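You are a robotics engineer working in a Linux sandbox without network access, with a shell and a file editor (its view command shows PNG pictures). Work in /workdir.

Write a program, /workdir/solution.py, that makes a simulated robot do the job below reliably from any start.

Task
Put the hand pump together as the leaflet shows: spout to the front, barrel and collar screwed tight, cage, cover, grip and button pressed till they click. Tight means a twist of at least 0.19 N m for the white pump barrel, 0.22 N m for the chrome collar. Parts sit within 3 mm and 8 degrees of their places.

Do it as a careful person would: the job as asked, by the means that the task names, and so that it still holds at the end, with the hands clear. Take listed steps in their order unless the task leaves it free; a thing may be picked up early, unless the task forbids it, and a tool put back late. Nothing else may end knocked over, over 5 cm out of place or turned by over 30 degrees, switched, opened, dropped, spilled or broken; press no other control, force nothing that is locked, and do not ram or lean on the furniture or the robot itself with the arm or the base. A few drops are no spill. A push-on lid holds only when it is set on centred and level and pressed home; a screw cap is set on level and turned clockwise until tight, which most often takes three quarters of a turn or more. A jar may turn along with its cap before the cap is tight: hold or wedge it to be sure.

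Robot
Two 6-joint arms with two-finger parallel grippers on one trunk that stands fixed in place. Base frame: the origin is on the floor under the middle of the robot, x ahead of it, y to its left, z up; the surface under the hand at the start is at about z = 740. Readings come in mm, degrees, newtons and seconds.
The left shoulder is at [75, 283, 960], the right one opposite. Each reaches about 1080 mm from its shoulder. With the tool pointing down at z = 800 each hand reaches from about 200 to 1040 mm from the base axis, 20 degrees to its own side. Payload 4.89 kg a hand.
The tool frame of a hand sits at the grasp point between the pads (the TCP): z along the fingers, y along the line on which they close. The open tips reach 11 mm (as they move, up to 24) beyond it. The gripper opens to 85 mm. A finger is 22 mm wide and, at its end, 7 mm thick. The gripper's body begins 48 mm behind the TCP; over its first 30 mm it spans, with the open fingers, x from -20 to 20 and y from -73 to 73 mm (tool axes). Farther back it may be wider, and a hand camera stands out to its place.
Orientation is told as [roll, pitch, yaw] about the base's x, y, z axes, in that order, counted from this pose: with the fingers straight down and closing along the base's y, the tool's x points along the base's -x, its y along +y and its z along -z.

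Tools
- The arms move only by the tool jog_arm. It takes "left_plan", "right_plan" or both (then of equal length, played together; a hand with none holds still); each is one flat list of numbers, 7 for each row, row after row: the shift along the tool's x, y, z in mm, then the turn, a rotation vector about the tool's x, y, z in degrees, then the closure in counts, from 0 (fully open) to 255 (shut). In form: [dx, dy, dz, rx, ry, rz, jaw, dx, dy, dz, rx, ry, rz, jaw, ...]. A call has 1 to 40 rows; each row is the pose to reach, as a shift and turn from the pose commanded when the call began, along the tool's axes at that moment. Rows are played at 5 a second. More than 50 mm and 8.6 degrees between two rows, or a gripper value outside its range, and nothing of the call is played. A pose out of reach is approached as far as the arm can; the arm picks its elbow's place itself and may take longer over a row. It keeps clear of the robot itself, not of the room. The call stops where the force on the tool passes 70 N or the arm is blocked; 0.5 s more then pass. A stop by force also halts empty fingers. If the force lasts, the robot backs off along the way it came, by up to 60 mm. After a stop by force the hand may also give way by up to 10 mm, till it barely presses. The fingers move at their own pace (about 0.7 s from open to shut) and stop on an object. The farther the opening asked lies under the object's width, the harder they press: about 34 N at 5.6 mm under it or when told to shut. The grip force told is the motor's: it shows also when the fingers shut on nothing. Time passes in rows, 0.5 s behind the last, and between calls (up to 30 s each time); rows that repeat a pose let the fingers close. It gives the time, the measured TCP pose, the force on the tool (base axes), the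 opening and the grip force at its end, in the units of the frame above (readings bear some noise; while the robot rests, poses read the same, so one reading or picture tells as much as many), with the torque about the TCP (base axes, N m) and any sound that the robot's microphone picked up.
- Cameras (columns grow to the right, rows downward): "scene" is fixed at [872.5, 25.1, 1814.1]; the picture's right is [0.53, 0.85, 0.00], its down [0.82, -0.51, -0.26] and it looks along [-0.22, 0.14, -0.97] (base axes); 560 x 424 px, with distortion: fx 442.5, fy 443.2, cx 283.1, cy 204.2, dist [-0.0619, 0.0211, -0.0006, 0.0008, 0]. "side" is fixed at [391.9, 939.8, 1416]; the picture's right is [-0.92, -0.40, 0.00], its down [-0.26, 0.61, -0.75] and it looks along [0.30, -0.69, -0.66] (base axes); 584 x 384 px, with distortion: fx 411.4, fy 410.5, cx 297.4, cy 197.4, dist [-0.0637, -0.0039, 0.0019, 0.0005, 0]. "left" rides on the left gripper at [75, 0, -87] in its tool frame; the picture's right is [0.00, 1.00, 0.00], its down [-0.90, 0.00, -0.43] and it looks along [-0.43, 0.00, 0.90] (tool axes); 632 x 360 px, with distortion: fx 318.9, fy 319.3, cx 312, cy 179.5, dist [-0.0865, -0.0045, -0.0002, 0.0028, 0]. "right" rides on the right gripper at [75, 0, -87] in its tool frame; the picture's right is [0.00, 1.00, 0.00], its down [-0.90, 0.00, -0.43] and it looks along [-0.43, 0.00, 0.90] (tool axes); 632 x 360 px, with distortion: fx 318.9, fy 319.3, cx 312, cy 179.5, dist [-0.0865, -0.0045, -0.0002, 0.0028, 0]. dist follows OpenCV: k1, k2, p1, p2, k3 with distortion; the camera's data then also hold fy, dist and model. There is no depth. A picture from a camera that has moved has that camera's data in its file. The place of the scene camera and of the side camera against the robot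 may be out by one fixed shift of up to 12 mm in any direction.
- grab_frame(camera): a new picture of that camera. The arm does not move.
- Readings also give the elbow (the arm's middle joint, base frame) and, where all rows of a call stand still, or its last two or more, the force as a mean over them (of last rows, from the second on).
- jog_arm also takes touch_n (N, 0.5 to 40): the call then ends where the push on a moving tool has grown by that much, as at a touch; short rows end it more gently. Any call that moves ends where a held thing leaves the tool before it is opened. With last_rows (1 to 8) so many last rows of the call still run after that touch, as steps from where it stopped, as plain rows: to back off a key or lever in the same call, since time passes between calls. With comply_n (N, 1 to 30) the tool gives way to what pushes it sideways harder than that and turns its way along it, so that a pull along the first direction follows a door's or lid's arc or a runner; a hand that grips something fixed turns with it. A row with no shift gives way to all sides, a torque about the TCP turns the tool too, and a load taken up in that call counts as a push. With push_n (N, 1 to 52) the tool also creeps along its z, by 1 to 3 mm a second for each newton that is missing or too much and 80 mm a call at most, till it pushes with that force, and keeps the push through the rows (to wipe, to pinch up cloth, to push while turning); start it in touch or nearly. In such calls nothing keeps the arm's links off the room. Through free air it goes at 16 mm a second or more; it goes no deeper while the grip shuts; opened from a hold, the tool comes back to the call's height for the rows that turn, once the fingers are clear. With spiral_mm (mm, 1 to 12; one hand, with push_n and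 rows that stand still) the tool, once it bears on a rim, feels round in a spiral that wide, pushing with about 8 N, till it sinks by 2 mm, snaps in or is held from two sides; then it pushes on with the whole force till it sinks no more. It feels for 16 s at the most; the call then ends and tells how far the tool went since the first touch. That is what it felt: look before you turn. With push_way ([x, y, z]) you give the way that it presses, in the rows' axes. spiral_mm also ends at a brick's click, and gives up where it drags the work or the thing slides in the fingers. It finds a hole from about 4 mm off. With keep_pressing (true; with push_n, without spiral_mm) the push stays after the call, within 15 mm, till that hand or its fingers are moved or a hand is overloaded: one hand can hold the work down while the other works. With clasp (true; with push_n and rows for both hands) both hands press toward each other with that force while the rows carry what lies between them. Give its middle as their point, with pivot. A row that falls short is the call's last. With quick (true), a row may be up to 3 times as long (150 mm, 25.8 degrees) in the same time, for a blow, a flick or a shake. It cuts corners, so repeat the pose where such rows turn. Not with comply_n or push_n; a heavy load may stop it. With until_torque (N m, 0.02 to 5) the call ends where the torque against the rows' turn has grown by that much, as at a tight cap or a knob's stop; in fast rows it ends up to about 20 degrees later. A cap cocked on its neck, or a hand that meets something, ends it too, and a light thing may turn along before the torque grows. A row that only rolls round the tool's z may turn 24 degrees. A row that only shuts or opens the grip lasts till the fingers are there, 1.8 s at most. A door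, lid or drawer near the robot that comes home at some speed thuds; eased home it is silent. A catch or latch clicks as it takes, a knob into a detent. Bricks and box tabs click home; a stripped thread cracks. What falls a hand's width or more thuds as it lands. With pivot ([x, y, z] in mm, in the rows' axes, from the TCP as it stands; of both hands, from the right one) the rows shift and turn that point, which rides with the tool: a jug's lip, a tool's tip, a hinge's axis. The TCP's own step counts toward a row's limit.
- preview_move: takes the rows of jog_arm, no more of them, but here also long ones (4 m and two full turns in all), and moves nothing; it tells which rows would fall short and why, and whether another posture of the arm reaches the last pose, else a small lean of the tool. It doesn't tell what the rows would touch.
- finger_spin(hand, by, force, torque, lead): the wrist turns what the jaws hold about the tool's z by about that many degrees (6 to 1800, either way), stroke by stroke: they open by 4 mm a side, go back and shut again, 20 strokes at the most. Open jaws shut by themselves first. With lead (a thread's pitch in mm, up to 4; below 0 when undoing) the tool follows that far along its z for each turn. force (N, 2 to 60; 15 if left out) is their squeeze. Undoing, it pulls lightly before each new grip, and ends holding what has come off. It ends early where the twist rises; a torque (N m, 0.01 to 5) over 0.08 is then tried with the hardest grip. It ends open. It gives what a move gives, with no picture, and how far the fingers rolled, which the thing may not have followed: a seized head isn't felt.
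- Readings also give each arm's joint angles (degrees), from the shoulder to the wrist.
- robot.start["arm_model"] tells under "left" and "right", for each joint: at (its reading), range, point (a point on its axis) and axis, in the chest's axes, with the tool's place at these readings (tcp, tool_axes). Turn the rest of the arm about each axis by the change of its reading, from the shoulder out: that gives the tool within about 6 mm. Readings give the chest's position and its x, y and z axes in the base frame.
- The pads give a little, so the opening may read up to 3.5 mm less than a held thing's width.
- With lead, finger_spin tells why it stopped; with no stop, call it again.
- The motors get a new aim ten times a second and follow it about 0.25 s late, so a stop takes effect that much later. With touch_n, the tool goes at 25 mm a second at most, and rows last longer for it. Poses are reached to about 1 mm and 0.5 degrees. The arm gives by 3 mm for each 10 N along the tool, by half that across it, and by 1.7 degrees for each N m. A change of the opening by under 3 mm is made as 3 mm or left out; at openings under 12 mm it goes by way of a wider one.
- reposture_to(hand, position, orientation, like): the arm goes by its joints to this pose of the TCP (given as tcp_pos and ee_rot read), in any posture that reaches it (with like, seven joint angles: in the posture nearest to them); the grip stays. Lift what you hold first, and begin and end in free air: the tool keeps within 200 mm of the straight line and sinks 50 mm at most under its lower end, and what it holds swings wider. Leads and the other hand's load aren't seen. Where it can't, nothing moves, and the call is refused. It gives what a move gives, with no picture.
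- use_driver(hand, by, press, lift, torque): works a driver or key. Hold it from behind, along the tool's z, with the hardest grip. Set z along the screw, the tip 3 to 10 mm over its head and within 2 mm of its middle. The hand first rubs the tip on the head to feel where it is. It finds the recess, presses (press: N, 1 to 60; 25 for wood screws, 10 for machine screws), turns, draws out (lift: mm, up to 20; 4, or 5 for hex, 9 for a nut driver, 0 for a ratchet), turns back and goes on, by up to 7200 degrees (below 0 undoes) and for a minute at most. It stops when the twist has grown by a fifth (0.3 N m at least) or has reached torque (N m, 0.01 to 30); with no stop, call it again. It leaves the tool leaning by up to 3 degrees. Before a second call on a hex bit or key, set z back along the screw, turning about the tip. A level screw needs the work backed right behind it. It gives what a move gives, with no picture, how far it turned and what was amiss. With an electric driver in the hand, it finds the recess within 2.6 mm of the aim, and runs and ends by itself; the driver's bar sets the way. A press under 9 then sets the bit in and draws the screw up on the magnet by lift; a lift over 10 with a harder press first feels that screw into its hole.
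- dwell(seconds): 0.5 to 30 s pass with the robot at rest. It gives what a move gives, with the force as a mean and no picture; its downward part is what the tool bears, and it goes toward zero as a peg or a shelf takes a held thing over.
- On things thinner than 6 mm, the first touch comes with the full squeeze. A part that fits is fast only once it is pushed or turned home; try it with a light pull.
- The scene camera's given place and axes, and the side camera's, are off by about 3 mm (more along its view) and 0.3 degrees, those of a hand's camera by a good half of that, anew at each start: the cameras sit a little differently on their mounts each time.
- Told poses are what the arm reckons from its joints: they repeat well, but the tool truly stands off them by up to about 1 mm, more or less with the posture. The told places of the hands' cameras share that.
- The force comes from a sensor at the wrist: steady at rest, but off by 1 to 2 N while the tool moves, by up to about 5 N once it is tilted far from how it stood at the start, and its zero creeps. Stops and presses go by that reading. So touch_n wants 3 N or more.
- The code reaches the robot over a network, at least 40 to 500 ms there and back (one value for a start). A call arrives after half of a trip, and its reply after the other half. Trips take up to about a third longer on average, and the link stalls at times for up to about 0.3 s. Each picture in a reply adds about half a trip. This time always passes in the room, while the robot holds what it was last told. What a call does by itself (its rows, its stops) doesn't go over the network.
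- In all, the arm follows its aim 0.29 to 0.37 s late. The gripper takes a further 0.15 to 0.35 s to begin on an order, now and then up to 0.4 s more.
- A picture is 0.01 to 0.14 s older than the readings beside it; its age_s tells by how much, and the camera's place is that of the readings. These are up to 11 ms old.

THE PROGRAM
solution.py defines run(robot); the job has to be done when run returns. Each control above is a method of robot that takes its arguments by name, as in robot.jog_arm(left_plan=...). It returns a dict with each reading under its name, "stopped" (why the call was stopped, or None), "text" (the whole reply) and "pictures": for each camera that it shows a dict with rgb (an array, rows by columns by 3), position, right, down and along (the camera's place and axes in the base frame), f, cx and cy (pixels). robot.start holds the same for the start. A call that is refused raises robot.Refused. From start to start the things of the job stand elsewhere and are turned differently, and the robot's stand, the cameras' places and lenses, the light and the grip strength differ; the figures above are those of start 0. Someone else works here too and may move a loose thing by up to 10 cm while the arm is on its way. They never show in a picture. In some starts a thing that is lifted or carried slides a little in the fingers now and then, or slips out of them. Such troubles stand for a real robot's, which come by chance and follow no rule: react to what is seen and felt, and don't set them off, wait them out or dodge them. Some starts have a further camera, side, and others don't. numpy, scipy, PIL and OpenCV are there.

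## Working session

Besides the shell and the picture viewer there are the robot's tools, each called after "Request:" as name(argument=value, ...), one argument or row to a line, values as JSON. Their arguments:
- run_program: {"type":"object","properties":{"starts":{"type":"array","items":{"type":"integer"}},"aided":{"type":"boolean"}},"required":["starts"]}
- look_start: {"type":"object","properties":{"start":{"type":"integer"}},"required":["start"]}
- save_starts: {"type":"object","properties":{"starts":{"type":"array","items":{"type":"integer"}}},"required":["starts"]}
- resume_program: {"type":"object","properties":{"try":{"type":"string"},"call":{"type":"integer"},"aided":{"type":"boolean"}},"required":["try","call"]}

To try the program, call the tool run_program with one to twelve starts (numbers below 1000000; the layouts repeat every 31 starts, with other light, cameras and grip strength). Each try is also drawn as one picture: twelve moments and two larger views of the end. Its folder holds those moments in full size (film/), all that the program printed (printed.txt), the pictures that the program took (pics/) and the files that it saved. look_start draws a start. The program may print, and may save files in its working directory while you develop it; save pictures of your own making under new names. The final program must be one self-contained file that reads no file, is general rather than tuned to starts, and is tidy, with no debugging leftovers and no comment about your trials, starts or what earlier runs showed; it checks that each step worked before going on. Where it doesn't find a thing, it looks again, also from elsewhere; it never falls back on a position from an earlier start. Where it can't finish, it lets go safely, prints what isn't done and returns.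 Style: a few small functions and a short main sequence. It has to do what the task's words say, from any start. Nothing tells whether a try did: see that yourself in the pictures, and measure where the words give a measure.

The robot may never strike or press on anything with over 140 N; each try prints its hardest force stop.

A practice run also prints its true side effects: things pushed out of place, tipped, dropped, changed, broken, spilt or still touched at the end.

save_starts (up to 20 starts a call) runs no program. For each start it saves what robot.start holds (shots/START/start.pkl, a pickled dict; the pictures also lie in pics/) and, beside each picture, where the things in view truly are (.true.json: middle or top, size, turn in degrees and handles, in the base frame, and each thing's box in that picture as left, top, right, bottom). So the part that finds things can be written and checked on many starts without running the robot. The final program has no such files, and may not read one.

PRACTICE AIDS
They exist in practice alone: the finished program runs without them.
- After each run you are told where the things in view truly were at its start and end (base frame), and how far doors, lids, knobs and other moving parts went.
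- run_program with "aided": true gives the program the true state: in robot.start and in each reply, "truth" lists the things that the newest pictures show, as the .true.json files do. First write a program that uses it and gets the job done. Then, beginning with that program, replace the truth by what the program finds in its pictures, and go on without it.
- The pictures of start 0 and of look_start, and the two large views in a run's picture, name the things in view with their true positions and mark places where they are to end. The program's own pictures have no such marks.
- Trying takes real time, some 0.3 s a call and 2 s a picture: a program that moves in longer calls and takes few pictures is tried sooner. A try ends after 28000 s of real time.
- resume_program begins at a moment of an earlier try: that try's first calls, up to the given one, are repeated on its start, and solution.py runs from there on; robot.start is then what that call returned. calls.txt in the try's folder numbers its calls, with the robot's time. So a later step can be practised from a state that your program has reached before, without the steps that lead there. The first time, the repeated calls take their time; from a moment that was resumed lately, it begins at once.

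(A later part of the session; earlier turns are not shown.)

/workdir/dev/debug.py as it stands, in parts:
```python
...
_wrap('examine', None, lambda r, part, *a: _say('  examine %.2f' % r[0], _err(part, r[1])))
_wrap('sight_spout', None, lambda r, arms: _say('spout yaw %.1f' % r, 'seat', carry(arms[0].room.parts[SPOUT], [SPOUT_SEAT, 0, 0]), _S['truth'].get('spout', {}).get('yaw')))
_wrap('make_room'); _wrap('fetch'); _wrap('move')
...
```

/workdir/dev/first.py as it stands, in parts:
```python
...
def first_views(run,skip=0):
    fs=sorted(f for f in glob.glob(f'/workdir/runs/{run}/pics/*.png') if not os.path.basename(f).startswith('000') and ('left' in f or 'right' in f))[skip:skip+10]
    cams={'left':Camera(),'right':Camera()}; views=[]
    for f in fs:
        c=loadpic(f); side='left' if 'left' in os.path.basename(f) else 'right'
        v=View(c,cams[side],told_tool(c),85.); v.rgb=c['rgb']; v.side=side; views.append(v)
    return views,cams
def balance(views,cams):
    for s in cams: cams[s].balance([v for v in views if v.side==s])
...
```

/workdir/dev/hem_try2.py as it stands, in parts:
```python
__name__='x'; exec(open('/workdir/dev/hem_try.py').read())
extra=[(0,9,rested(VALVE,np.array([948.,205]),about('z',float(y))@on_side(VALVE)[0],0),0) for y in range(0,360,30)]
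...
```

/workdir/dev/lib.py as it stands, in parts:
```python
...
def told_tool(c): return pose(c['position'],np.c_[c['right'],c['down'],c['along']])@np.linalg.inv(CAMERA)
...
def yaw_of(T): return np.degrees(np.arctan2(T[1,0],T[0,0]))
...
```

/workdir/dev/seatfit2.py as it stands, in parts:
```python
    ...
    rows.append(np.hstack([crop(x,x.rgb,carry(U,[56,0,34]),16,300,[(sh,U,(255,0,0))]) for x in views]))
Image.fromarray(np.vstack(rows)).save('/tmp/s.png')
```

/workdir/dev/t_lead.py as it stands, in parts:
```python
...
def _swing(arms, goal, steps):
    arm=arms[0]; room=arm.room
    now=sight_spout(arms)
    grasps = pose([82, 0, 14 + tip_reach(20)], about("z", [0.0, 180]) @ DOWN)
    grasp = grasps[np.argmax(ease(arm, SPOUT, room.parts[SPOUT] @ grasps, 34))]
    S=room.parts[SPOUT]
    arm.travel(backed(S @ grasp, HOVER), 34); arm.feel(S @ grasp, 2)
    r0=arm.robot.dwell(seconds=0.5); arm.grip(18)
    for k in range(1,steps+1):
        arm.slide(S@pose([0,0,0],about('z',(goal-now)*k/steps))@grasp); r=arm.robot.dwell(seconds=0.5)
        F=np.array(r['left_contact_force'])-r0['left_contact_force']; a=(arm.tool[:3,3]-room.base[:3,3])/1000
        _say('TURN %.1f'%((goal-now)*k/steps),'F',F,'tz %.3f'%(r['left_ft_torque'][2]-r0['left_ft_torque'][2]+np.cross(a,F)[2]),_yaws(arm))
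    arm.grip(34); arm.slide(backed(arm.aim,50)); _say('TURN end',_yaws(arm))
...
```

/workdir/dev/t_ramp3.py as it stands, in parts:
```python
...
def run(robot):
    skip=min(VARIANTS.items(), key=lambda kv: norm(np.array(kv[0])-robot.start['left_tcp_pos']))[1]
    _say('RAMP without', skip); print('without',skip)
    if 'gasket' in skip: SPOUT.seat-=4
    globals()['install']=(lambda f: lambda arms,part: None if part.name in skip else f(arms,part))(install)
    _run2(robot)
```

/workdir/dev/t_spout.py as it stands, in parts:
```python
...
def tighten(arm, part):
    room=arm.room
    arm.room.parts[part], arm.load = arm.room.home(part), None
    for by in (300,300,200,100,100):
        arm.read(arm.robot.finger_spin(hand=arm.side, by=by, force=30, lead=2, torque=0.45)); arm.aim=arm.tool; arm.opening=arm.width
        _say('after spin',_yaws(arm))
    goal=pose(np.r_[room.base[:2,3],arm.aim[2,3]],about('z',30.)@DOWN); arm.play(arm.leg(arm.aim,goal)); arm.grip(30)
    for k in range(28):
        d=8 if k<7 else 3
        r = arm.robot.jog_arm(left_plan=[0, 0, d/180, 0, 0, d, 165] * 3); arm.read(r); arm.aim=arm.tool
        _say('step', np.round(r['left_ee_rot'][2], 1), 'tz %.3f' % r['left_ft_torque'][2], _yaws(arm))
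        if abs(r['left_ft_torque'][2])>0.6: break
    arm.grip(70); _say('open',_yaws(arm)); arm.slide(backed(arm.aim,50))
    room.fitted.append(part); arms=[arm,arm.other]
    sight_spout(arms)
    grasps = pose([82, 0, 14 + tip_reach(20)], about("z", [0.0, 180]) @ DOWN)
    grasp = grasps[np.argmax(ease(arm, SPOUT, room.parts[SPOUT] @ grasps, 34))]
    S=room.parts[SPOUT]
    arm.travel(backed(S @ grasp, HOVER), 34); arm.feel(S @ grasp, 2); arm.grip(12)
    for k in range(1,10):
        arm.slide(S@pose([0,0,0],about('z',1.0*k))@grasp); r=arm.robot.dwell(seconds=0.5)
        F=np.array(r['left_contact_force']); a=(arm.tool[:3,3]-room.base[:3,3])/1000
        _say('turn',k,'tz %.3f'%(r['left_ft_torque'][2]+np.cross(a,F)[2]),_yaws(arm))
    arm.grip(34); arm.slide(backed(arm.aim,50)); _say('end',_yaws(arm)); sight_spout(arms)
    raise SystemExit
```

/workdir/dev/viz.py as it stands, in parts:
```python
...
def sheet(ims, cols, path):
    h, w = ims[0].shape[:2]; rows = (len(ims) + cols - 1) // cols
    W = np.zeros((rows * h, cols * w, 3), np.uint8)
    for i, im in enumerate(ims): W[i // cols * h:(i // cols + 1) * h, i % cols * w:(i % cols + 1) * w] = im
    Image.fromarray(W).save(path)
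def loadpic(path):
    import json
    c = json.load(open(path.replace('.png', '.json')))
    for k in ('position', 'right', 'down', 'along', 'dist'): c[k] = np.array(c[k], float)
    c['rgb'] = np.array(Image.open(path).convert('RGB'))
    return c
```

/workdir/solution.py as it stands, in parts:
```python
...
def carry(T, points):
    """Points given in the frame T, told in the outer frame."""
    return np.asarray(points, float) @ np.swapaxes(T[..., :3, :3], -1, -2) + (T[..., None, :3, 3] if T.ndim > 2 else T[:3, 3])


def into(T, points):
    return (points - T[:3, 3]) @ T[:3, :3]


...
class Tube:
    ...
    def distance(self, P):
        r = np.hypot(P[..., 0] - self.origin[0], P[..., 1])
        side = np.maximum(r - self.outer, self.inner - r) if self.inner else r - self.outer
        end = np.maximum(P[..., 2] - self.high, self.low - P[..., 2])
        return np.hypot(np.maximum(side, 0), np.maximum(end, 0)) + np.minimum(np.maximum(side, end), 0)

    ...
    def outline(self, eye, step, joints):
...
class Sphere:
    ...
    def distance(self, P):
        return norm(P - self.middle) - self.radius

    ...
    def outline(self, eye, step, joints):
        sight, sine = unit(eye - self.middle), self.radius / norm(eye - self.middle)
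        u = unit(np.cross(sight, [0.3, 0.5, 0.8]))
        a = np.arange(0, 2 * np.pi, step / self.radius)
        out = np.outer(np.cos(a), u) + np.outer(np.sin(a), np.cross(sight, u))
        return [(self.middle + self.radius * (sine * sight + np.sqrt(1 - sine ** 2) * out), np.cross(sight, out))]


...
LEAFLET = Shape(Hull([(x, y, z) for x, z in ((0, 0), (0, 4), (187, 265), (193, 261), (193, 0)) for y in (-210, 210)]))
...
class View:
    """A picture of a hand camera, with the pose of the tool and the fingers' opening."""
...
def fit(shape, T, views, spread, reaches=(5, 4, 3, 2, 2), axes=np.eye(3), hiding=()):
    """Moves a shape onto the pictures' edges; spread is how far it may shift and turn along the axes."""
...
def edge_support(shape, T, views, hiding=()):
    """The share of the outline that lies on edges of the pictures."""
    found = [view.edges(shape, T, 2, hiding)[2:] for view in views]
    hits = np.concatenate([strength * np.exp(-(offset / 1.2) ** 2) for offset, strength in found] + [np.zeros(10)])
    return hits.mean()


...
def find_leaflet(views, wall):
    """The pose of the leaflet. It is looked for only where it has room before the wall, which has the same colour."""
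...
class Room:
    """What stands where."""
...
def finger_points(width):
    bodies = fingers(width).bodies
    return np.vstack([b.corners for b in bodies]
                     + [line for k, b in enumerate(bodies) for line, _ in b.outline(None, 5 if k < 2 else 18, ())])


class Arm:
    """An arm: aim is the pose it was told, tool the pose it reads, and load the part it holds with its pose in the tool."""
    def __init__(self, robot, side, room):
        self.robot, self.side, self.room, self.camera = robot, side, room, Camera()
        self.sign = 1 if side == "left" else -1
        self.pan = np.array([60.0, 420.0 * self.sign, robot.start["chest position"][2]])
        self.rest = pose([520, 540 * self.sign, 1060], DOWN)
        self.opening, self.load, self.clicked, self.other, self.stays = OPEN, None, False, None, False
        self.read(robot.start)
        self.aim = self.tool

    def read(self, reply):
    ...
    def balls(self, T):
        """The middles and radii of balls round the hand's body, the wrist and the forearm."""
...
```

Request:
run_program(
  starts=[2107,2109,2110,2111,2112,2113,2114,2115,2116,2117,2120,2131],
)

```text
start 2107: the program ran to its end; ended at 1635 s after 648 calls; force stops 0; side effects: none; picture: runs/090_start2107/film.png
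truly, at the start (base frame, mm): blue valve ball middle [894.0, -40.0, 756.0], turned 59.0 degrees; black gasket middle [890.0, 128.0, 742.0], turned 27.0 degrees; chrome spout middle [741.0, 536.0, 758.0], turned 144.0 degrees; green outlet valve middle [855.0, -118.0, 757.0], turned 69.0 degrees; orange plunger middle [1002.0, -86.0, 789.0], turned -104.0 degrees; grey guide bush middle [907.0, -102.0, 756.0], turned 139.0 degrees; red rod seal middle [783.0, 104.0, 742.0], turned 51.0 degrees; yellow ball cage middle [689.0, -55.0, 759.0], turned -90.0 degrees; white pump barrel middle [672.0, 229.0, 785.0], turned -103.0 degrees; chrome valve cover middle [750.0, -170.0, 759.0], turned -103.0 degrees; chrome collar middle [824.0, 20.0, 765.0], turned -90.0 degrees; black ribbed grip middle [741.0, 364.0, 750.0], turned 141.0 degrees; grey grip button middle [829.0, -60.0, 763.0], turned -90.0 degrees
truly, at the end (base frame, mm): black gasket middle [794.0, 181.0, 837.0], turned -45.0 degrees; chrome spout middle [760.0, 180.0, 857.0], turned -90.0 degrees; orange plunger middle [794.0, 180.0, 871.0], turned -66.0 degrees; grey guide bush middle [794.0, 180.0, 881.0], turned 158.0 degrees; red rod seal middle [794.0, 179.0, 892.0], turned 109.0 degrees; yellow ball cage middle [794.0, 180.0, 811.0], turned -63.0 degrees; white pump barrel middle [794.0, 180.0, 835.0], turned -100.0 degrees; chrome valve cover middle [739.0, 180.0, 879.0], turned -72.0 degrees; chrome collar middle [794.0, 180.0, 884.0], turned -89.0 degrees; black ribbed grip middle [795.0, 180.0, 918.0], turned 138.0 degrees; grey grip button middle [795.0, 179.0, 930.0], turned -28.0 degrees; red outlet valve middle [679.0, 745.0, 758.0], turned -90.0 degrees; white hose elbow middle [739.0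, 699.0, 769.0], turned -90.0 degrees; blue inlet valve middle [679.0, 800.0, 758.0], turned -90.0 degrees; brass thumb nut middle [739.0, 775.0, 755.0], turned -90.0 degrees; green pressure sensor middle [804.0, 710.0, 762.0], turned -90.0 degrees
The barrel is tight at 0.81 N m.
The collar is tight at 0.48 N m.
the button slipped out of the fingers
The pump is put together.

start 2109: the program ran to its end; ended at 1627 s after 617 calls; force stops 0; side effects: none; picture: runs/090_start2109/film.png
truly, at the start (base frame, mm): blue valve ball middle [1018.0, -51.0, 748.0], turned 27.0 degrees; black gasket middle [941.0, 131.0, 742.0], turned 91.0 degrees; chrome spout middle [748.0, 523.0, 758.0], turned -47.0 degrees; green outlet valve middle [627.0, 122.0, 749.0], turned 43.0 degrees; orange plunger middle [973.0, -161.0, 797.0], turned 11.0 degrees; grey guide bush middle [706.0, 40.0, 756.0], turned -61.0 degrees; red rod seal middle [833.0, -195.0, 747.0], turned 96.0 degrees; yellow ball cage middle [754.0, -63.0, 759.0], turned -87.0 degrees; white pump barrel middle [686.0, 200.0, 785.0], turned -91.0 degrees; chrome valve cover middle [808.0, -113.0, 759.0], turned 91.0 degrees; chrome collar middle [884.0, 19.0, 765.0], turned -87.0 degrees; black ribbed grip middle [705.0, 325.0, 750.0], turned -136.0 degrees; grey grip button middle [894.0, -61.0, 763.0], turned -87.0 degrees; small draining board middle [858.0, -58.0, 750.0], turned -87.0 degrees
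truly, at the end (base frame, mm): black gasket middle [795.0, 180.0, 837.0], turned 47.0 degrees; chrome spout middle [760.0, 180.0, 857.0], turned -89.0 degrees; green outlet valve middle [738.0, 180.0, 876.0], turned 64.0 degrees; orange plunger middle [795.0, 180.0, 871.0], turned 48.0 degrees; grey guide bush middle [794.0, 180.0, 881.0], turned -41.0 degrees; yellow ball cage middle [794.0, 180.0, 811.0], turned -53.0 degrees; white pump barrel middle [794.0, 180.0, 835.0], turned -81.0 degrees; chrome valve cover middle [738.0, 180.0, 879.0], turned 127.0 degrees; chrome collar middle [794.0, 180.0, 884.0], turned -108.0 degrees; black ribbed grip middle [795.0, 180.0, 918.0], turned -139.0 degrees; grey grip button middle [795.0, 180.0, 930.0], turned -114.0 degrees; red outlet valve middle [679.0, 745.0, 758.0], turned -90.0 degrees; white hose elbow middle [739.0, 699.0, 769.0], turned -90.0 degrees; blue inlet valve middle [679.0, 800.0, 758.0], turned -90.0 degrees; brass thumb nut middle [739.0, 775.0, 755.0], turned -90.0 degrees; green pressure sensor middle [804.0, 710.0, 762.0], turned -90.0 degrees
The barrel is tight at 0.56 N m.
The collar is tight at 0.53 N m.
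the cover slipped out of the fingers
the button slipped out of the fingers
The pump is put together.

start 2110: the program ran to its end; ended at 1662 s after 683 calls; force stops 0; side effects: none; picture: runs/090_start2110/film.png
truly, at the start (base frame, mm): blue valve ball middle [618.0, 74.0, 748.0], turned -35.0 degrees; black gasket middle [951.0, -155.0, 746.0], turned -116.0 degrees; chrome spout middle [747.0, 398.0, 758.0], turned -102.0 degrees; green outlet valve middle [815.0, -274.0, 757.0], turned 136.0 degrees; orange plunger middle [924.0, 71.0, 789.0], turned 155.0 degrees; grey guide bush middle [866.0, 74.0, 748.0], turned -72.0 degrees; red rod seal middle [893.0, -40.0, 750.0], turned 83.0 degrees; yellow ball cage middle [671.0, -167.0, 759.0], turned -87.0 degrees; white pump barrel middle [656.0, 183.0, 785.0], turned -120.0 degrees; chrome valve cover middle [725.0, -213.0, 759.0], turned -163.0 degrees; chrome collar middle [802.0, -86.0, 765.0], turned -87.0 degrees; black ribbed grip middle [741.0, 229.0, 750.0], turned -179.0 degrees; grey grip button middle [811.0, -166.0, 763.0], turned -87.0 degrees; small draining board middle [776.0, -163.0, 750.0], turned -87.0 degrees
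truly, at the end (base frame, mm): blue valve ball middle [794.0, 80.0, 809.0], turned -21.0 degrees; black gasket middle [795.0, 81.0, 837.0], turned -88.0 degrees; chrome spout middle [760.0, 79.0, 857.0], turned -90.0 degrees; green outlet valve middle [738.0, 80.0, 876.0], turned 163.0 degrees; orange plunger middle [795.0, 80.0, 871.0], turned 131.0 degrees; grey guide bush middle [794.0, 80.0, 881.0], turned -98.0 degrees; red rod seal middle [794.0, 81.0, 892.0], turned 75.0 degrees; yellow ball cage middle [794.0, 80.0, 811.0], turned -55.0 degrees; white pump barrel middle [794.0, 80.0, 835.0], turned 5.0 degrees; chrome valve cover middle [739.0, 79.0, 879.0], turned -133.0 degrees; chrome collar middle [794.0, 80.0, 884.0], turned -84.0 degrees; black ribbed grip middle [795.0, 80.0, 918.0], turned -172.0 degrees; grey grip button middle [795.0, 80.0, 929.0], turned -60.0 degrees; red outlet valve middle [679.0, 645.0, 758.0], turned -90.0 degrees; white hose elbow middle [739.0, 600.0, 769.0], turned -90.0 degrees; blue inlet valve middle [679.0, 700.0, 758.0], turned -90.0 degrees
the barrel slipped out of the fingers
The barrel is tight at 0.54 N m.
The collar is tight at 0.50 N m.
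The pump is put together.

start 2111: the program ran to its end; ended at 1321 s after 570 calls; force stops 0; side effects: none; picture: runs/090_start2111/film.png
truly, at the start (base frame, mm): blue valve ball middle [688.0, 325.0, 748.0], turned -30.0 degrees; black gasket middle [740.0, 249.0, 742.0], turned 96.0 degrees; chrome spout middle [732.0, 482.0, 758.0], turned -104.0 degrees; green outlet valve middle [935.0, -28.0, 757.0], turned -166.0 degrees; orange plunger middle [915.0, -118.0, 797.0], turned 53.0 degrees; grey guide bush middle [677.0, 26.0, 748.0], turned -36.0 degrees; red rod seal middle [717.0, -104.0, 750.0], turned -172.0 degrees; yellow ball cage middle [769.0, -15.0, 759.0], turned -67.0 degrees; white pump barrel middle [824.0, 370.0, 785.0], turned -92.0 degrees; chrome valve cover middle [826.0, -203.0, 751.0], turned 162.0 degrees; chrome collar middle [895.0, 44.0, 765.0], turned -94.0 degrees; black ribbed grip middle [733.0, 386.0, 750.0], turned -83.0 degrees; grey grip button middle [894.0, -37.0, 763.0], turned -94.0 degrees; small draining board middle [860.0, -29.0, 750.0], turned -94.0 degrees
truly, at the end (base frame, mm): blue valve ball middle [844.0, 180.0, 809.0], turned -39.0 degrees; black gasket middle [844.0, 181.0, 837.0], turned 80.0 degrees; chrome spout middle [809.0, 180.0, 857.0], turned -89.0 degrees; orange plunger middle [844.0, 180.0, 871.0], turned 77.0 degrees; grey guide bush middle [844.0, 180.0, 881.0], turned -17.0 degrees; red rod seal middle [844.0, 180.0, 892.0], turned -148.0 degrees; yellow ball cage middle [844.0, 180.0, 811.0], turned -52.0 degrees; white pump barrel middle [844.0, 180.0, 835.0], turned -98.0 degrees; chrome valve cover middle [788.0, 180.0, 879.0], turned -172.0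 degrees; chrome collar middle [844.0, 180.0, 884.0], turned -137.0 degrees; black ribbed grip middle [844.0, 180.0, 918.0], turned -96.0 degrees; grey grip button middle [844.0, 180.0, 929.0], turned -88.0 degrees; red outlet valve middle [729.0, 745.0, 758.0], turned -90.0 degrees; white hose elbow middle [789.0, 699.0, 769.0], turned -90.0 degrees
The barrel is tight at 0.88 N m.
The collar is tight at 0.49 N m.
The pump is put together.

start 2112: the program ran to its end; ended at 1348 s after 581 calls; force stops 0; side effects: none; picture: runs/090_start2112/film.png
truly, at the start (base frame, mm): blue valve ball middle [964.0, -41.0, 748.0], turned 155.0 degrees; black gasket middle [873.0, 120.0, 758.0], turned -115.0 degrees; chrome spout middle [792.0, 621.0, 758.0], turned -14.0 degrees; green outlet valve middle [714.0, 216.0, 749.0], turned -88.0 degrees; orange plunger middle [907.0, 206.0, 789.0], turned -163.0 degrees; grey guide bush middle [982.0, 135.0, 748.0], turned -98.0 degrees; red rod seal middle [874.0, 2.0, 750.0], turned 136.0 degrees; yellow ball cage middle [664.0, 25.0, 759.0], turned -88.0 degrees; white pump barrel middle [764.0, 434.0, 767.0], turned 93.0 degrees; chrome valve cover middle [737.0, -53.0, 759.0], turned -88.0 degrees; chrome collar middle [796.0, 105.0, 765.0], turned -88.0 degrees; black ribbed grip middle [656.0, 432.0, 750.0], turned -89.0 degrees; grey grip button middle [805.0, 42.0, 761.0], turned 22.0 degrees; small draining board middle [769.0, 29.0, 750.0], turned -88.0 degrees; hand pump leaflet middle [947.0, 467.0, 873.0], turned -90.0 degrees
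truly, at the end (base frame, mm): blue valve ball middle [794.0, 230.0, 809.0], turned 169.0 degrees; black gasket middle [795.0, 230.0, 837.0], turned -108.0 degrees; chrome spout middle [759.0, 230.0, 857.0], turned -91.0 degrees; green outlet valve middle [737.0, 230.0, 876.0], turned -100.0 degrees; orange plunger middle [795.0, 230.0, 871.0], turned -151.0 degrees; grey guide bush middle [794.0, 230.0, 881.0], turned -96.0 degrees; red rod seal middle [794.0, 230.0, 892.0], turned 162.0 degrees; yellow ball cage middle [794.0, 230.0, 811.0], turned -64.0 degrees; white pump barrel middle [794.0, 230.0, 835.0], turned 162.0 degrees; chrome valve cover middle [738.0, 230.0, 879.0], turned -61.0 degrees; chrome collar middle [794.0, 230.0, 884.0], turned -95.0 degrees; black ribbed grip middle [795.0, 230.0, 918.0], turned -101.0 degrees; grey grip button middle [795.0, 230.0, 929.0], turned 83.0 degrees; white hose elbow middle [739.0, 749.0, 769.0], turned -90.0 degrees; red outlet valve middle [679.0, 795.0, 758.0], turned -90.0 degrees
The barrel is tight at 0.52 N m.
The collar is tight at 0.49 N m.
The pump is put together.

start 2113: the program ran to its end; ended at 1550 s after 564 calls; force stops 0; side effects: none; picture: runs/090_start2113/film.png
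truly, at the start (base frame, mm): blue valve ball middle [617.0, -69.0, 756.0], turned -112.0 degrees; black gasket middle [842.0, 170.0, 742.0], turned -69.0 degrees; chrome spout middle [653.0, 566.0, 758.0], turned 99.0 degrees; green outlet valve middle [939.0, -1.0, 749.0], turned 104.0 degrees; orange plunger middle [562.0, -111.0, 789.0], turned 49.0 degrees; grey guide bush middle [637.0, 257.0, 748.0], turned -172.0 degrees; red rod seal middle [900.0, -154.0, 742.0], turned 127.0 degrees; yellow ball cage middle [639.0, -5.0, 759.0], turned -90.0 degrees; white pump barrel middle [723.0, 383.0, 767.0], turned 107.0 degrees; chrome valve cover middle [722.0, -46.0, 759.0], turned 18.0 degrees; chrome collar middle [783.0, 86.0, 765.0], turned -50.0 degrees; black ribbed grip middle [619.0, 419.0, 750.0], turned -129.0 degrees; grey grip button middle [779.0, -10.0, 763.0], turned -90.0 degrees; hand pump leaflet middle [884.0, 492.0, 873.0], turned -88.0 degrees; small draining board middle [744.0, -5.0, 750.0], turned -90.0 degrees
truly, at the end (base frame, mm): blue valve ball middle [744.0, 230.0, 809.0], turned -85.0 degrees; black gasket middle [745.0, 230.0, 837.0], turned -101.0 degrees; chrome spout middle [709.0, 230.0, 857.0], turned -90.0 degrees; green outlet valve middle [687.0, 230.0, 876.0], turned 101.0 degrees; orange plunger middle [745.0, 230.0, 871.0], turned 82.0 degrees; grey guide bush middle [744.0, 231.0, 881.0], turned -158.0 degrees; red rod seal middle [744.0, 230.0, 892.0], turned -164.0 degrees; yellow ball cage middle [744.0, 230.0, 811.0], turned -60.0 degrees; white pump barrel middle [744.0, 230.0, 835.0], turned 165.0 degrees; chrome valve cover middle [688.0, 231.0, 879.0], turned 42.0 degrees; chrome collar middle [744.0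, 230.0, 884.0], turned -58.0 degrees; black ribbed grip middle [745.0, 230.0, 918.0], turned -146.0 degrees; grey grip button middle [745.0, 230.0, 929.0], turned -63.0 degrees; white hose elbow middle [689.0, 750.0, 769.0], turned -90.0 degrees; red outlet valve middle [629.0, 795.0, 758.0], turned -90.0 degrees; hand pump leaflet middle [884.0, 492.0, 873.0], turned -88.0 degrees
The barrel is tight at 0.61 N m.
The collar is tight at 0.50 N m.
The pump is put together.

start 2114: the program ran to its end; ended at 1567 s after 674 calls; force stops 0; side effects: none; picture: runs/090_start2114/film.png
truly, at the start (base frame, mm): blue valve ball middle [721.0, 316.0, 748.0], turned 54.0 degrees; black gasket middle [716.0, 73.0, 748.0], turned -13.0 degrees; chrome spout middle [726.0, 515.0, 758.0], turned -97.0 degrees; green outlet valve middle [944.0, 141.0, 749.0], turned -155.0 degrees; orange plunger middle [1028.0, -132.0, 789.0], turned 165.0 degrees; grey guide bush middle [741.0, 159.0, 748.0], turned 157.0 degrees; red rod seal middle [861.0, -118.0, 750.0], turned -40.0 degrees; yellow ball cage middle [723.0, -61.0, 759.0], turned -92.0 degrees; white pump barrel middle [817.0, 291.0, 767.0], turned 10.0 degrees; chrome valve cover middle [775.0, -160.0, 759.0], turned -165.0 degrees; chrome collar middle [860.0, 9.0, 765.0], turned -92.0 degrees; black ribbed grip middle [702.0, 429.0, 750.0], turned -116.0 degrees; grey grip button middle [862.0, -71.0, 763.0], turned -92.0 degrees
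truly, at the end (base frame, mm): blue valve ball middle [844.0, 180.0, 809.0], turned 50.0 degrees; black gasket middle [844.0, 181.0, 837.0], turned 43.0 degrees; chrome spout middle [810.0, 180.0, 857.0], turned -90.0 degrees; green outlet valve middle [788.0, 180.0, 876.0], turned 175.0 degrees; orange plunger middle [845.0, 180.0, 871.0], turned -155.0 degrees; grey guide bush middle [844.0, 180.0, 881.0], turned 166.0 degrees; red rod seal middle [844.0, 180.0, 892.0], turned 16.0 degrees; yellow ball cage middle [844.0, 180.0, 811.0], turned -53.0 degrees; white pump barrel middle [844.0, 180.0, 835.0], turned 44.0 degrees; chrome valve cover middle [788.0, 180.0, 879.0], turned -148.0 degrees; chrome collar middle [844.0, 180.0, 884.0], turned -110.0 degrees; black ribbed grip middle [845.0, 180.0, 918.0], turned -131.0 degrees; grey grip button middle [845.0, 180.0, 929.0], turned -75.0 degrees; red outlet valve middle [729.0, 745.0, 758.0], turned -90.0 degrees; white hose elbow middle [789.0, 699.0, 769.0], turned -90.0 degrees; blue inlet valve middle [729.0, 800.0, 758.0], turned -90.0 degrees
The barrel is tight at 0.63 N m.
The collar is tight at 0.56 N m.
The pump is put together.

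start 2115: the program ran to its end; ended at 1437 s after 599 calls; force stops 0; side effects: none; picture: runs/090_start2115/film.png
truly, at the start (base frame, mm): blue valve ball middle [833.0, -263.0, 756.0], turned 101.0 degrees; black gasket middle [890.0, 7.0, 742.0], turned -83.0 degrees; chrome spout middle [655.0, 388.0, 758.0], turned -77.0 degrees; green outlet valve middle [736.0, -252.0, 757.0], turned 148.0 degrees; orange plunger middle [911.0, -163.0, 789.0], turned 41.0 degrees; grey guide bush middle [605.0, -266.0, 756.0], turned 84.0 degrees; red rod seal middle [657.0, -6.0, 742.0], turned -42.0 degrees; yellow ball cage middle [600.0, -181.0, 759.0], turned -45.0 degrees; white pump barrel middle [668.0, 194.0, 785.0], turned -83.0 degrees; chrome valve cover middle [671.0, -211.0, 759.0], turned 37.0 degrees; chrome collar middle [738.0, -105.0, 765.0], turned 96.0 degrees; black ribbed grip middle [642.0, 294.0, 750.0], turned -134.0 degrees; grey grip button middle [749.0, -164.0, 763.0], turned -90.0 degrees; hand pump leaflet middle [878.0, 331.0, 873.0], turned -86.0 degrees; small draining board middle [714.0, -159.0, 750.0], turned -90.0 degrees
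truly, at the end (base frame, mm): black gasket middle [744.0, 80.0, 837.0], turned -97.0 degrees; chrome spout middle [710.0, 80.0, 857.0], turned -90.0 degrees; green outlet valve middle [688.0, 80.0, 876.0], turned 172.0 degrees; orange plunger middle [745.0, 80.0, 871.0], turned 84.0 degrees; grey guide bush middle [744.0, 80.0, 881.0], turned 129.0 degrees; red rod seal middle [744.0, 80.0, 892.0], turned -14.0 degrees; yellow ball cage middle [744.0, 80.0, 811.0], turned -1.0 degrees; white pump barrel middle [744.0, 80.0, 835.0], turned -81.0 degrees; chrome valve cover middle [688.0, 80.0, 879.0], turned 79.0 degrees; chrome collar middle [744.0, 80.0, 884.0], turned 114.0 degrees; black ribbed grip middle [745.0, 80.0, 918.0], turned -131.0 degrees; grey grip button middle [745.0, 80.0, 929.0], turned -51.0 degrees; red outlet valve middle [629.0, 645.0, 758.0], turned -90.0 degrees; white hose elbow middle [689.0, 600.0, 769.0], turned -90.0 degrees; blue inlet valve middle [629.0, 700.0, 758.0], turned -90.0 degrees; brass thumb nut middle [689.0, 675.0, 755.0], turned -90.0 degrees
The barrel is tight at 0.53 N m.
the fingers did not get the seal
the fingers did not get the seal
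The collar is tight at 0.55 N m.
The pump is put together.

start 2116: the program ran to its end; ended at 1451 s after 563 calls; force stops 0; side effects: none; picture: runs/090_start2116/film.png
truly, at the start (base frame, mm): blue valve ball middle [562.0, 364.0, 748.0], turned 91.0 degrees; black gasket middle [603.0, 150.0, 742.0], turned -16.0 degrees; chrome spout middle [723.0, 587.0, 758.0], turned -176.0 degrees; green outlet valve middle [920.0, 67.0, 749.0], turned -168.0 degrees; orange plunger middle [578.0, 67.0, 789.0], turned 22.0 degrees; grey guide bush middle [880.0, 187.0, 748.0], turned -36.0 degrees; red rod seal middle [934.0, 20.0, 742.0], turned -71.0 degrees; yellow ball cage middle [639.0, -5.0, 759.0], turned -90.0 degrees; white pump barrel middle [702.0, 359.0, 767.0], turned -151.0 degrees; chrome valve cover middle [713.0, -156.0, 751.0], turned -166.0 degrees; chrome collar middle [774.0, 70.0, 765.0], turned -90.0 degrees; black ribbed grip middle [671.0, 445.0, 750.0], turned -86.0 degrees; grey grip button middle [779.0, -10.0, 763.0], turned -90.0 degrees; hand pump leaflet middle [889.0, 489.0, 873.0], turned -91.0 degrees; small draining board middle [744.0, -5.0, 750.0], turned -90.0 degrees
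truly, at the end (base frame, mm): blue valve ball middle [744.0, 230.0, 809.0], turned 79.0 degrees; black gasket middle [744.0, 230.0, 837.0], turned -15.0 degrees; chrome spout middle [709.0, 230.0, 857.0], turned -91.0 degrees; green outlet valve middle [687.0, 230.0, 876.0], turned 17.0 degrees; orange plunger middle [745.0, 230.0, 871.0], turned 42.0 degrees; grey guide bush middle [744.0, 230.0, 881.0], turned -29.0 degrees; red rod seal middle [745.0, 230.0, 892.0], turned -44.0 degrees; yellow ball cage middle [744.0, 230.0, 811.0], turned 33.0 degrees; white pump barrel middle [744.0, 230.0, 835.0], turned 43.0 degrees; chrome valve cover middle [688.0, 230.0, 879.0], turned -127.0 degrees; chrome collar middle [744.0, 230.0, 884.0], turned -105.0 degrees; black ribbed grip middle [745.0, 230.0, 918.0], turned -95.0 degrees; grey grip button middle [745.0, 230.0, 929.0], turned -63.0 degrees; white hose elbow middle [689.0, 749.0, 769.0], turned -90.0 degrees; red outlet valve middle [629.0, 795.0, 758.0], turned -90.0 degrees; hand pump leaflet middle [889.0, 489.0, 873.0], turned -91.0 degrees
the cage slipped out of the fingers
The barrel is tight at 0.52 N m.
The collar is tight at 0.72 N m.
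The pump is put together.

start 2117: the program ran to its end; ended at 1478 s after 607 calls; force stops 0; side effects: none; picture: runs/090_start2117/film.png
truly, at the start (base frame, mm): blue valve ball middle [621.0, 207.0, 748.0], turned -108.0 degrees; black gasket middle [986.0, -139.0, 742.0], turned 33.0 degrees; chrome spout middle [729.0, 502.0, 758.0], turned -86.0 degrees; green outlet valve middle [701.0, -204.0, 749.0], turned -90.0 degrees; orange plunger middle [721.0, 151.0, 750.0], turned 22.0 degrees; grey guide bush middle [627.0, -53.0, 748.0], turned 20.0 degrees; red rod seal middle [836.0, -98.0, 750.0], turned 90.0 degrees; yellow ball cage middle [718.0, -28.0, 759.0], turned 7.0 degrees; white pump barrel middle [697.0, 236.0, 785.0], turned -115.0 degrees; chrome valve cover middle [755.0, -197.0, 752.0], turned 175.0 degrees; chrome collar middle [833.0, 26.0, 765.0], turned -91.0 degrees; black ribbed grip middle [756.0, 374.0, 750.0], turned -102.0 degrees; grey grip button middle [822.0, -48.0, 763.0], turned -31.0 degrees; hand pump leaflet middle [938.0, 420.0, 873.0], turned -90.0 degrees; small draining board middle [801.0, -48.0, 750.0], turned -91.0 degrees
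truly, at the end (base frame, mm): blue valve ball middle [794.0, 180.0, 809.0], turned -105.0 degrees; black gasket middle [794.0, 180.0, 837.0], turned 57.0 degrees; chrome spout middle [760.0, 180.0, 857.0], turned -89.0 degrees; green outlet valve middle [739.0, 179.0, 876.0], turned -57.0 degrees; orange plunger middle [794.0, 180.0, 871.0], turned 29.0 degrees; grey guide bush middle [794.0, 180.0, 881.0], turned 45.0 degrees; red rod seal middle [794.0, 180.0, 892.0], turned 105.0 degrees; yellow ball cage middle [794.0, 180.0, 811.0], turned 28.0 degrees; white pump barrel middle [794.0, 180.0, 835.0], turned -120.0 degrees; chrome valve cover middle [739.0, 180.0, 879.0], turned 36.0 degrees; chrome collar middle [794.0, 180.0, 884.0], turned -85.0 degrees; black ribbed grip middle [794.0, 180.0, 918.0], turned -105.0 degrees; grey grip button middle [794.0, 180.0, 929.0], turned -11.0 degrees; red outlet valve middle [679.0, 745.0, 758.0], turned -90.0 degrees; white hose elbow middle [739.0, 700.0, 769.0], turned -90.0 degrees; blue inlet valve middle [679.0, 800.0, 758.0], turned -90.0 degrees
The barrel is tight at 0.53 N m.
The collar is tight at 0.47 N m.
The pump is put together.

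start 2120: the program ran to its end; ended at 1624 s after 701 calls; force stops 0; side effects: none; picture: runs/090_start2120/film.png
truly, at the start (base frame, mm): blue valve ball middle [682.0, -208.0, 756.0], turned -176.0 degrees; black gasket middle [886.0, -81.0, 754.0], turned -147.0 degrees; chrome spout middle [713.0, 417.0, 758.0], turned -38.0 degrees; green outlet valve middle [624.0, -73.0, 757.0], turned 65.0 degrees; orange plunger middle [997.0, -92.0, 789.0], turned -69.0 degrees; grey guide bush middle [877.0, 124.0, 748.0], turned -164.0 degrees; red rod seal middle [797.0, 38.0, 747.0], turned -73.0 degrees; yellow ball cage middle [664.0, -92.0, 759.0], turned -92.0 degrees; white pump barrel middle [665.0, 230.0, 785.0], turned -90.0 degrees; chrome valve cover middle [731.0, -174.0, 759.0], turned -92.0 degrees; chrome collar middle [801.0, -21.0, 765.0], turned -92.0 degrees; black ribbed grip middle [736.0, 286.0, 750.0], turned 88.0 degrees; grey grip button middle [804.0, -102.0, 763.0], turned -92.0 degrees; small draining board middle [769.0, -95.0, 750.0], turned -92.0 degrees
truly, at the end (base frame, mm): blue valve ball middle [794.0, 130.0, 809.0], turned -134.0 degrees; black gasket middle [793.0, 130.0, 837.0], turned -146.0 degrees; chrome spout middle [760.0, 129.0, 857.0], turned -90.0 degrees; green outlet valve middle [738.0, 130.0, 876.0], turned 97.0 degrees; orange plunger middle [795.0, 130.0, 871.0], turned -39.0 degrees; grey guide bush middle [794.0, 130.0, 881.0], turned -86.0 degrees; red rod seal middle [794.0, 130.0, 892.0], turned -78.0 degrees; yellow ball cage middle [794.0, 130.0, 811.0], turned -21.0 degrees; white pump barrel middle [794.0, 130.0, 835.0], turned -81.0 degrees; chrome valve cover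 middle [738.0, 129.0, 879.0], turned -47.0 degrees; chrome collar middle [794.0, 130.0, 884.0], turned -102.0 degrees; black ribbed grip middle [795.0, 130.0, 918.0], turned 85.0 degrees; grey grip button middle [795.0, 130.0, 929.0], turned -63.0 degrees; red outlet valve middle [679.0, 695.0, 758.0], turned -90.0 degrees; white hose elbow middle [739.0, 649.0, 769.0], turned -90.0 degrees; blue inlet valve middle [679.0, 750.0, 758.0], turned -90.0 degrees
The barrel is tight at 0.50 N m.
the fingers met something on their way to the seal
the fingers met something on their way to the seal
the fingers met something on their way to the seal
The collar is tight at 0.79 N m.
the cover does not go on
The pump is put together.

start 2131: the program ran to its end; ended at 1300 s after 503 calls; force stops 0; side effects: none; picture: runs/090_start2131/film.png
truly, at the start (base frame, mm): blue valve ball middle [604.0, 410.0, 748.0], turned 90.0 degrees; black gasket middle [935.0, -2.0, 742.0], turned 82.0 degrees; chrome spout middle [689.0, 607.0, 758.0], turned -94.0 degrees; green outlet valve middle [781.0, -44.0, 757.0], turned -126.0 degrees; orange plunger middle [856.0, 268.0, 789.0], turned 107.0 degrees; grey guide bush middle [942.0, 175.0, 748.0], turned -77.0 degrees; red rod seal middle [631.0, -84.0, 750.0], turned -95.0 degrees; yellow ball cage middle [613.0, 38.0, 759.0], turned -90.0 degrees; white pump barrel middle [717.0, 468.0, 785.0], turned -87.0 degrees; chrome valve cover middle [696.0, -65.0, 759.0], turned -133.0 degrees; chrome collar middle [748.0, 113.0, 765.0], turned -90.0 degrees; black ribbed grip middle [605.0, 489.0, 750.0], turned -75.0 degrees; grey grip button middle [731.0, 26.0, 761.0], turned 38.0 degrees; small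 draining board middle [718.0, 38.0, 750.0], turned -90.0 degrees; hand pump leaflet middle [889.0, 527.0, 873.0], turned -92.0 degrees
truly, at the end (base frame, mm): blue valve ball middle [744.0, 280.0, 809.0], turned 81.0 degrees; black gasket middle [743.0, 280.0, 837.0], turned 84.0 degrees; chrome spout middle [709.0, 279.0, 857.0], turned -90.0 degrees; green outlet valve middle [687.0, 279.0, 876.0], turned -111.0 degrees; orange plunger middle [744.0, 280.0, 871.0], turned 107.0 degrees; grey guide bush middle [744.0, 280.0, 881.0], turned -73.0 degrees; red rod seal middle [744.0, 280.0, 892.0], turned -76.0 degrees; yellow ball cage middle [744.0, 280.0, 811.0], turned -73.0 degrees; white pump barrel middle [744.0, 280.0, 835.0], turned -92.0 degrees; chrome valve cover middle [687.0, 279.0, 879.0], turned -105.0 degrees; chrome collar middle [744.0, 280.0, 884.0], turned -96.0 degrees; black ribbed grip middle [744.0, 280.0, 918.0], turned -98.0 degrees; grey grip button middle [744.0, 280.0, 929.0], turned 34.0 degrees; white hose elbow middle [689.0, 799.0, 769.0], turned -90.0 degrees; hand pump leaflet middle [891.0, 529.0, 873.0], turned -91.0 degrees; red outlet valve middle [629.0, 845.0, 758.0], turned -90.0 degrees
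The barrel is tight at 0.52 N m.
The collar is tight at 0.59 N m.
The pump is put together.
```

```bash
cd /workdir && cmp solution.py dev/final_090.py && echo same && cat > /tmp/q.py <<'EOF'
import sys; sys.path.insert(0,'/workdir/dev')
from first import *
ims=[]
for s in (2107,2109,2111,2115):
    f=sorted(glob.glob(f'/workdir/runs/090_start{s}/film/*.png'))[-1]
    im=cv2.resize(np.array(Image.open(f).convert('RGB')),(700,530)); cv2.putText(im,str(s),(5,20),0,.7,(255,255,0),2); ims.append(im)
sheet(ims,2,'/tmp/s.png')
run='090_start2131'
views,cams=first_views(run); balance(views,cams); L=find_leaflet(views,994); print(L[:3,3],yaw_of(L))
class R: start={'chest position':[0,0,960],'left_ee_rot':[0,0,0],'left_tcp_pos':[600,300,1000],'left_grip_width':85,'stopped':None,'left_grasp_force':0,'left_ft_torque':[0,0,0],'text':''}
room=Room(); room.fixtures=[(LEAFLET,L)]; arm=Arm(R,'left',room)
for f in sorted(glob.glob(f'/workdir/runs/{run}/pics/*left.png')):
    c=loadpic(f); T=told_tool(c); v=View(c,cams['left'],T,85.)
    if len(v.outline(LEAFLET,L,4)[0])<25: continue
    U=fit(LEAFLET,L,[v],(4,4,.01,.01,.01,1),(5,4,3,2)); m,r=arm.balls(T[None])
    if edge_support(LEAFLET,U,[v])>0.35: print(os.path.basename(f)[:3],T[:3,3].round(0),'corner',(carry(U,[0,-210,0])-carry(L,[0,-210,0]))[:2].round(1),'yaw %.1f'%(yaw_of(U)-yaw_of(L)),'clear %.0f %.0f'%(LEAFLET.distance(into(L,carry(T,finger_points(85)))).min(),(LEAFLET.distance(into(L,m[0]))-r).min()))
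EOF
python3 /tmp/q.py
```

```text
same
[793.57 528.05 740.  ] -1.5581558101851376
000 [ 555.  318. 1045.] corner [ 1.1 -1.9] yaw 0.2 clear 348 372
015 [721. 558. 970.] corner [-0.2 -1.9] yaw -0.0 clear 175 162
017 [721. 399. 970.] corner [ 0.  -2.4] yaw -0.0 clear 172 159
020 [721. 239. 970.] corner [0.4 0.2] yaw 0.0 clear 168 155
022 [722.  79. 970.] corner [0.8 0.5] yaw 0.1 clear 174 184
025 [ 801.   79. 1041.] corner [-0.5  1.2] yaw -0.3 clear 168 193
027 [ 801.  239. 1041.] corner [-0.6  0.3] yaw -0.1 clear 144 168
030 [745. 278. 860.] corner [-0.2  0.6] yaw -0.4 clear 85 109
038 [745. 278. 911.] corner [0.3 0.6] yaw -0.3 clear 115 138
040 [745. 278. 871.] corner [1.2 0.7] yaw -0.1 clear 60 115
043 [745. 278. 861.] corner [1.2 1.5] yaw -0.1 clear 66 70
074 [721. 559. 969.] corner [-0.2 -1.7] yaw 0.0 clear 175 162
076 [721. 399. 969.] corner [-0.1 -2.5] yaw -0.0 clear 172 159
078 [721. 239. 970.] corner [0.2 0.4] yaw -0.0 clear 169 156
081 [720.  80. 970.] corner [ 0.9 -0.2] yaw 0.2 clear 175 182
083 [ 800.   79. 1042.] corner [-0.4  1.5] yaw -0.2 clear 168 193
085 [ 801.  239. 1040.] corner [-0.3  0.1] yaw -0.1 clear 145 168
088 [603. 409. 849.] corner [ 0.5 -0.1] yaw 0.1 clear 187 221
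094 [604. 409. 849.] corner [0.5 0.3] yaw -0.2 clear 165 220
105 [745. 279. 860.] corner [ 0.1 -0.2] yaw -0.3 clear 86 109
133 [744. 279. 869.] corner [0.3 0.4] yaw -0.2 clear 92 115
150 [716. 467. 856.] corner [ 0.  -2.3] yaw -0.1 clear 100 134
153 [717. 466. 856.] corner [1.4 2. ] yaw -0.1 clear 85 101
156 [717. 467. 856.] corner [ 0.8 -0.1] yaw 0.0 clear 78 131
158 [717. 467. 955.] corner [ 0.1 -1.3] yaw -0.1 clear 136 188
161 [648. 461. 941.] corner [ 0.9 -1.6] yaw 0.1 clear 207 264
163 [717. 466. 955.] corner [1.9 2.6] yaw -0.0 clear 137 191
165 [675. 411. 855.] corner [ 1.2 -0.9] yaw -0.1 clear 111 165
167 [675. 411. 855.] corner [-0. -2.] yaw -0.1 clear 124 165
172 [676. 412. 874.] corner [0.1 1.9] yaw -0.0 clear 148 176
180 [745. 279. 929.] corner [0.5 1.4] yaw -0.1 clear 125 149
220 [742. 300. 935.] corner [0.8 0.1] yaw -0.1 clear 130 177
240 [689. 606. 828.] corner [0.7 0.3] yaw 0.0 clear 100 143
242 [690. 606. 828.] corner [-0.9  0.5] yaw -0.3 clear 88 143
246 [690. 606. 828.] corner [0.6 2.1] yaw -0.2 clear 102 100
248 [724. 605. 820.] corner [0.9 1.3] yaw 0.0 clear 70 110
267 [855. 266. 860.] corner [0.2 0.8] yaw -0.0 clear 25 20
271 [815. 274. 881.] corner [-0.5  0.3] yaw -0.1 clear 29 89
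274 [856. 267. 887.] corner [-0.1  0.4] yaw -0.1 clear 12 34
282 [745. 279. 998.] corner [2.6 0.9] yaw 0.2 clear 166 190
308 [739. 280. 974.] corner [2.8 2. ] yaw 0.2 clear 157 180
335 [744. 279. 967.] corner [2.9 0.9] yaw 0.2 clear 148 172
363 [744. 279. 977.] corner [3.3 2.1] yaw 0.3 clear 154 178
375 [689. 278. 946.] corner [3.4 1.9] yaw 0.2 clear 181 205
380 [689. 279. 946.] corner [5.1 2.8] yaw 0.3 clear 156 172
411 [688. 280. 946.] corner [2.9 1.8] yaw 0.1 clear 182 205
413 [688. 280. 945.] corner [3.4 3. ] yaw -0.2 clear 151 184
432 [687. 277. 931.] corner [ 3.2 -1.7] yaw 0.2 clear 174 197
458 [689. 278. 941.] corner [ 3.7 -0.2] yaw 0.4 clear 179 202
476 [606. 488. 822.] corner [ 3.6 -1.2] yaw 0.2 clear 149 201
486 [745. 279. 971.] corner [3.4 1.6] yaw 0.3 clear 150 174
537 [744. 278. 983.] corner [3.1 1. ] yaw 0.3 clear 158 181
```

View /tmp/s.png

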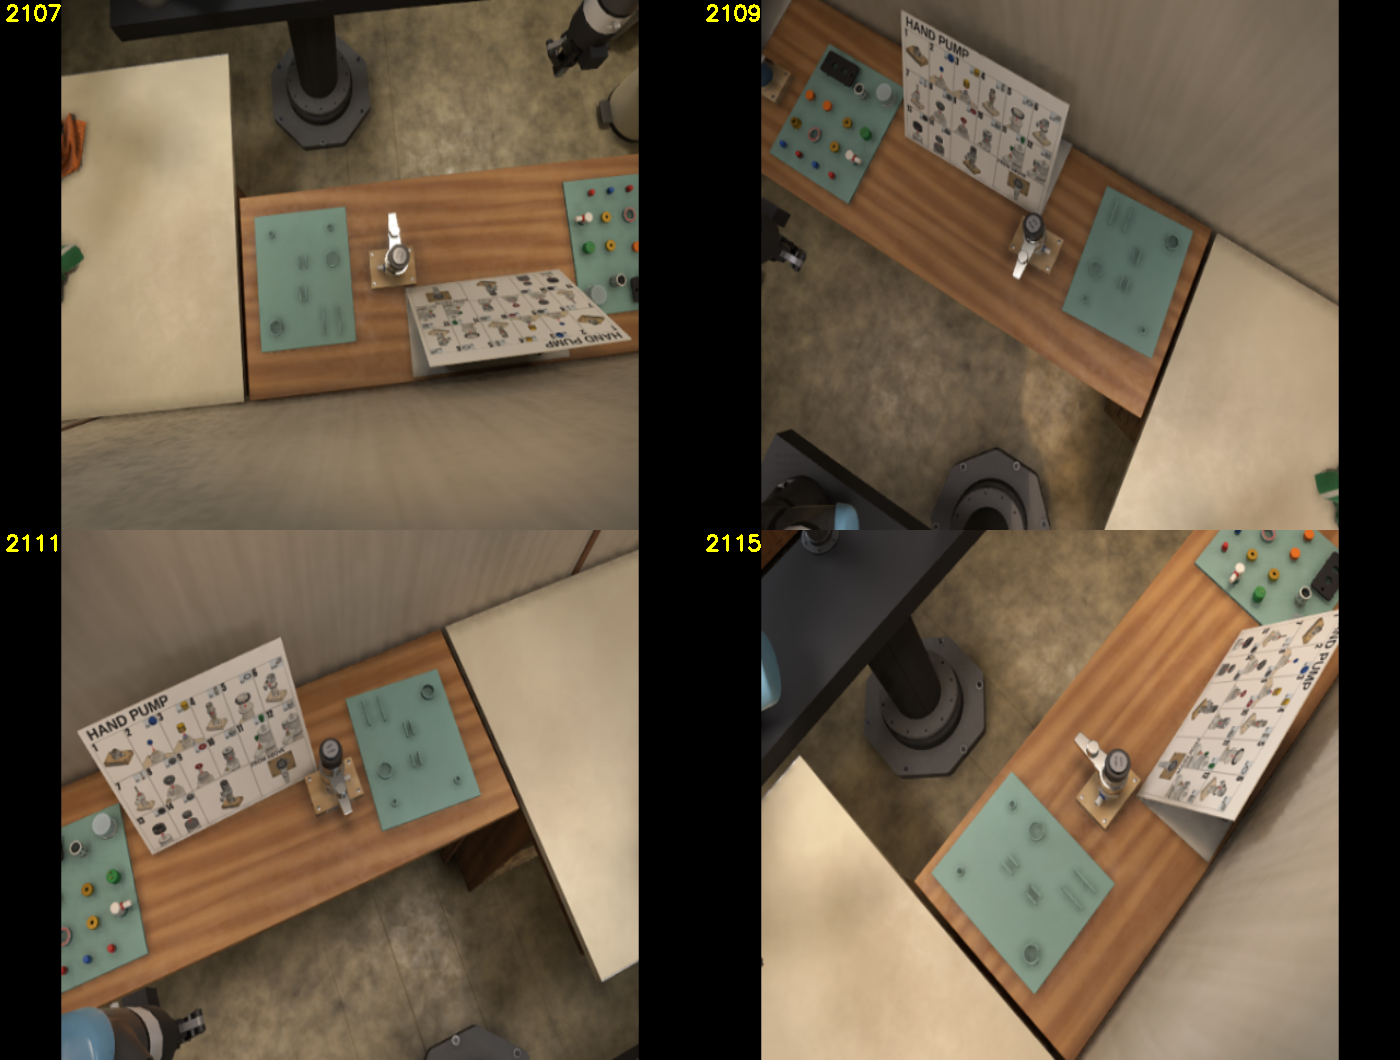

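```bash
cd /workdir && cmp solution.py runs/090_start2131/solution.py && echo "identical to the tried file"; python3 -c "import ast;ast.parse(open('solution.py').read());print('parses')"; grep -n "^import\|^from" solution.py; grep -nE "\bopen\(|pickle|truth|imread|imwrite|np\.(load|save)|debug|TODO|trial|start [0-9]" solution.py; sed -n 1,8p solution.py
```

```text
identical to the tried file
parses
2:import contextlib
3:import dataclasses
4:import functools
5:import itertools
7:import cv2
8:import numpy as np
9:from scipy.spatial import ConvexHull
10:from scipy.spatial.transform import Rotation
"""Puts the hand pump together: the left hand fits the parts, the right hand fetches far ones."""
import contextlib
import dataclasses
import functools
import itertools

import cv2
import numpy as np
```

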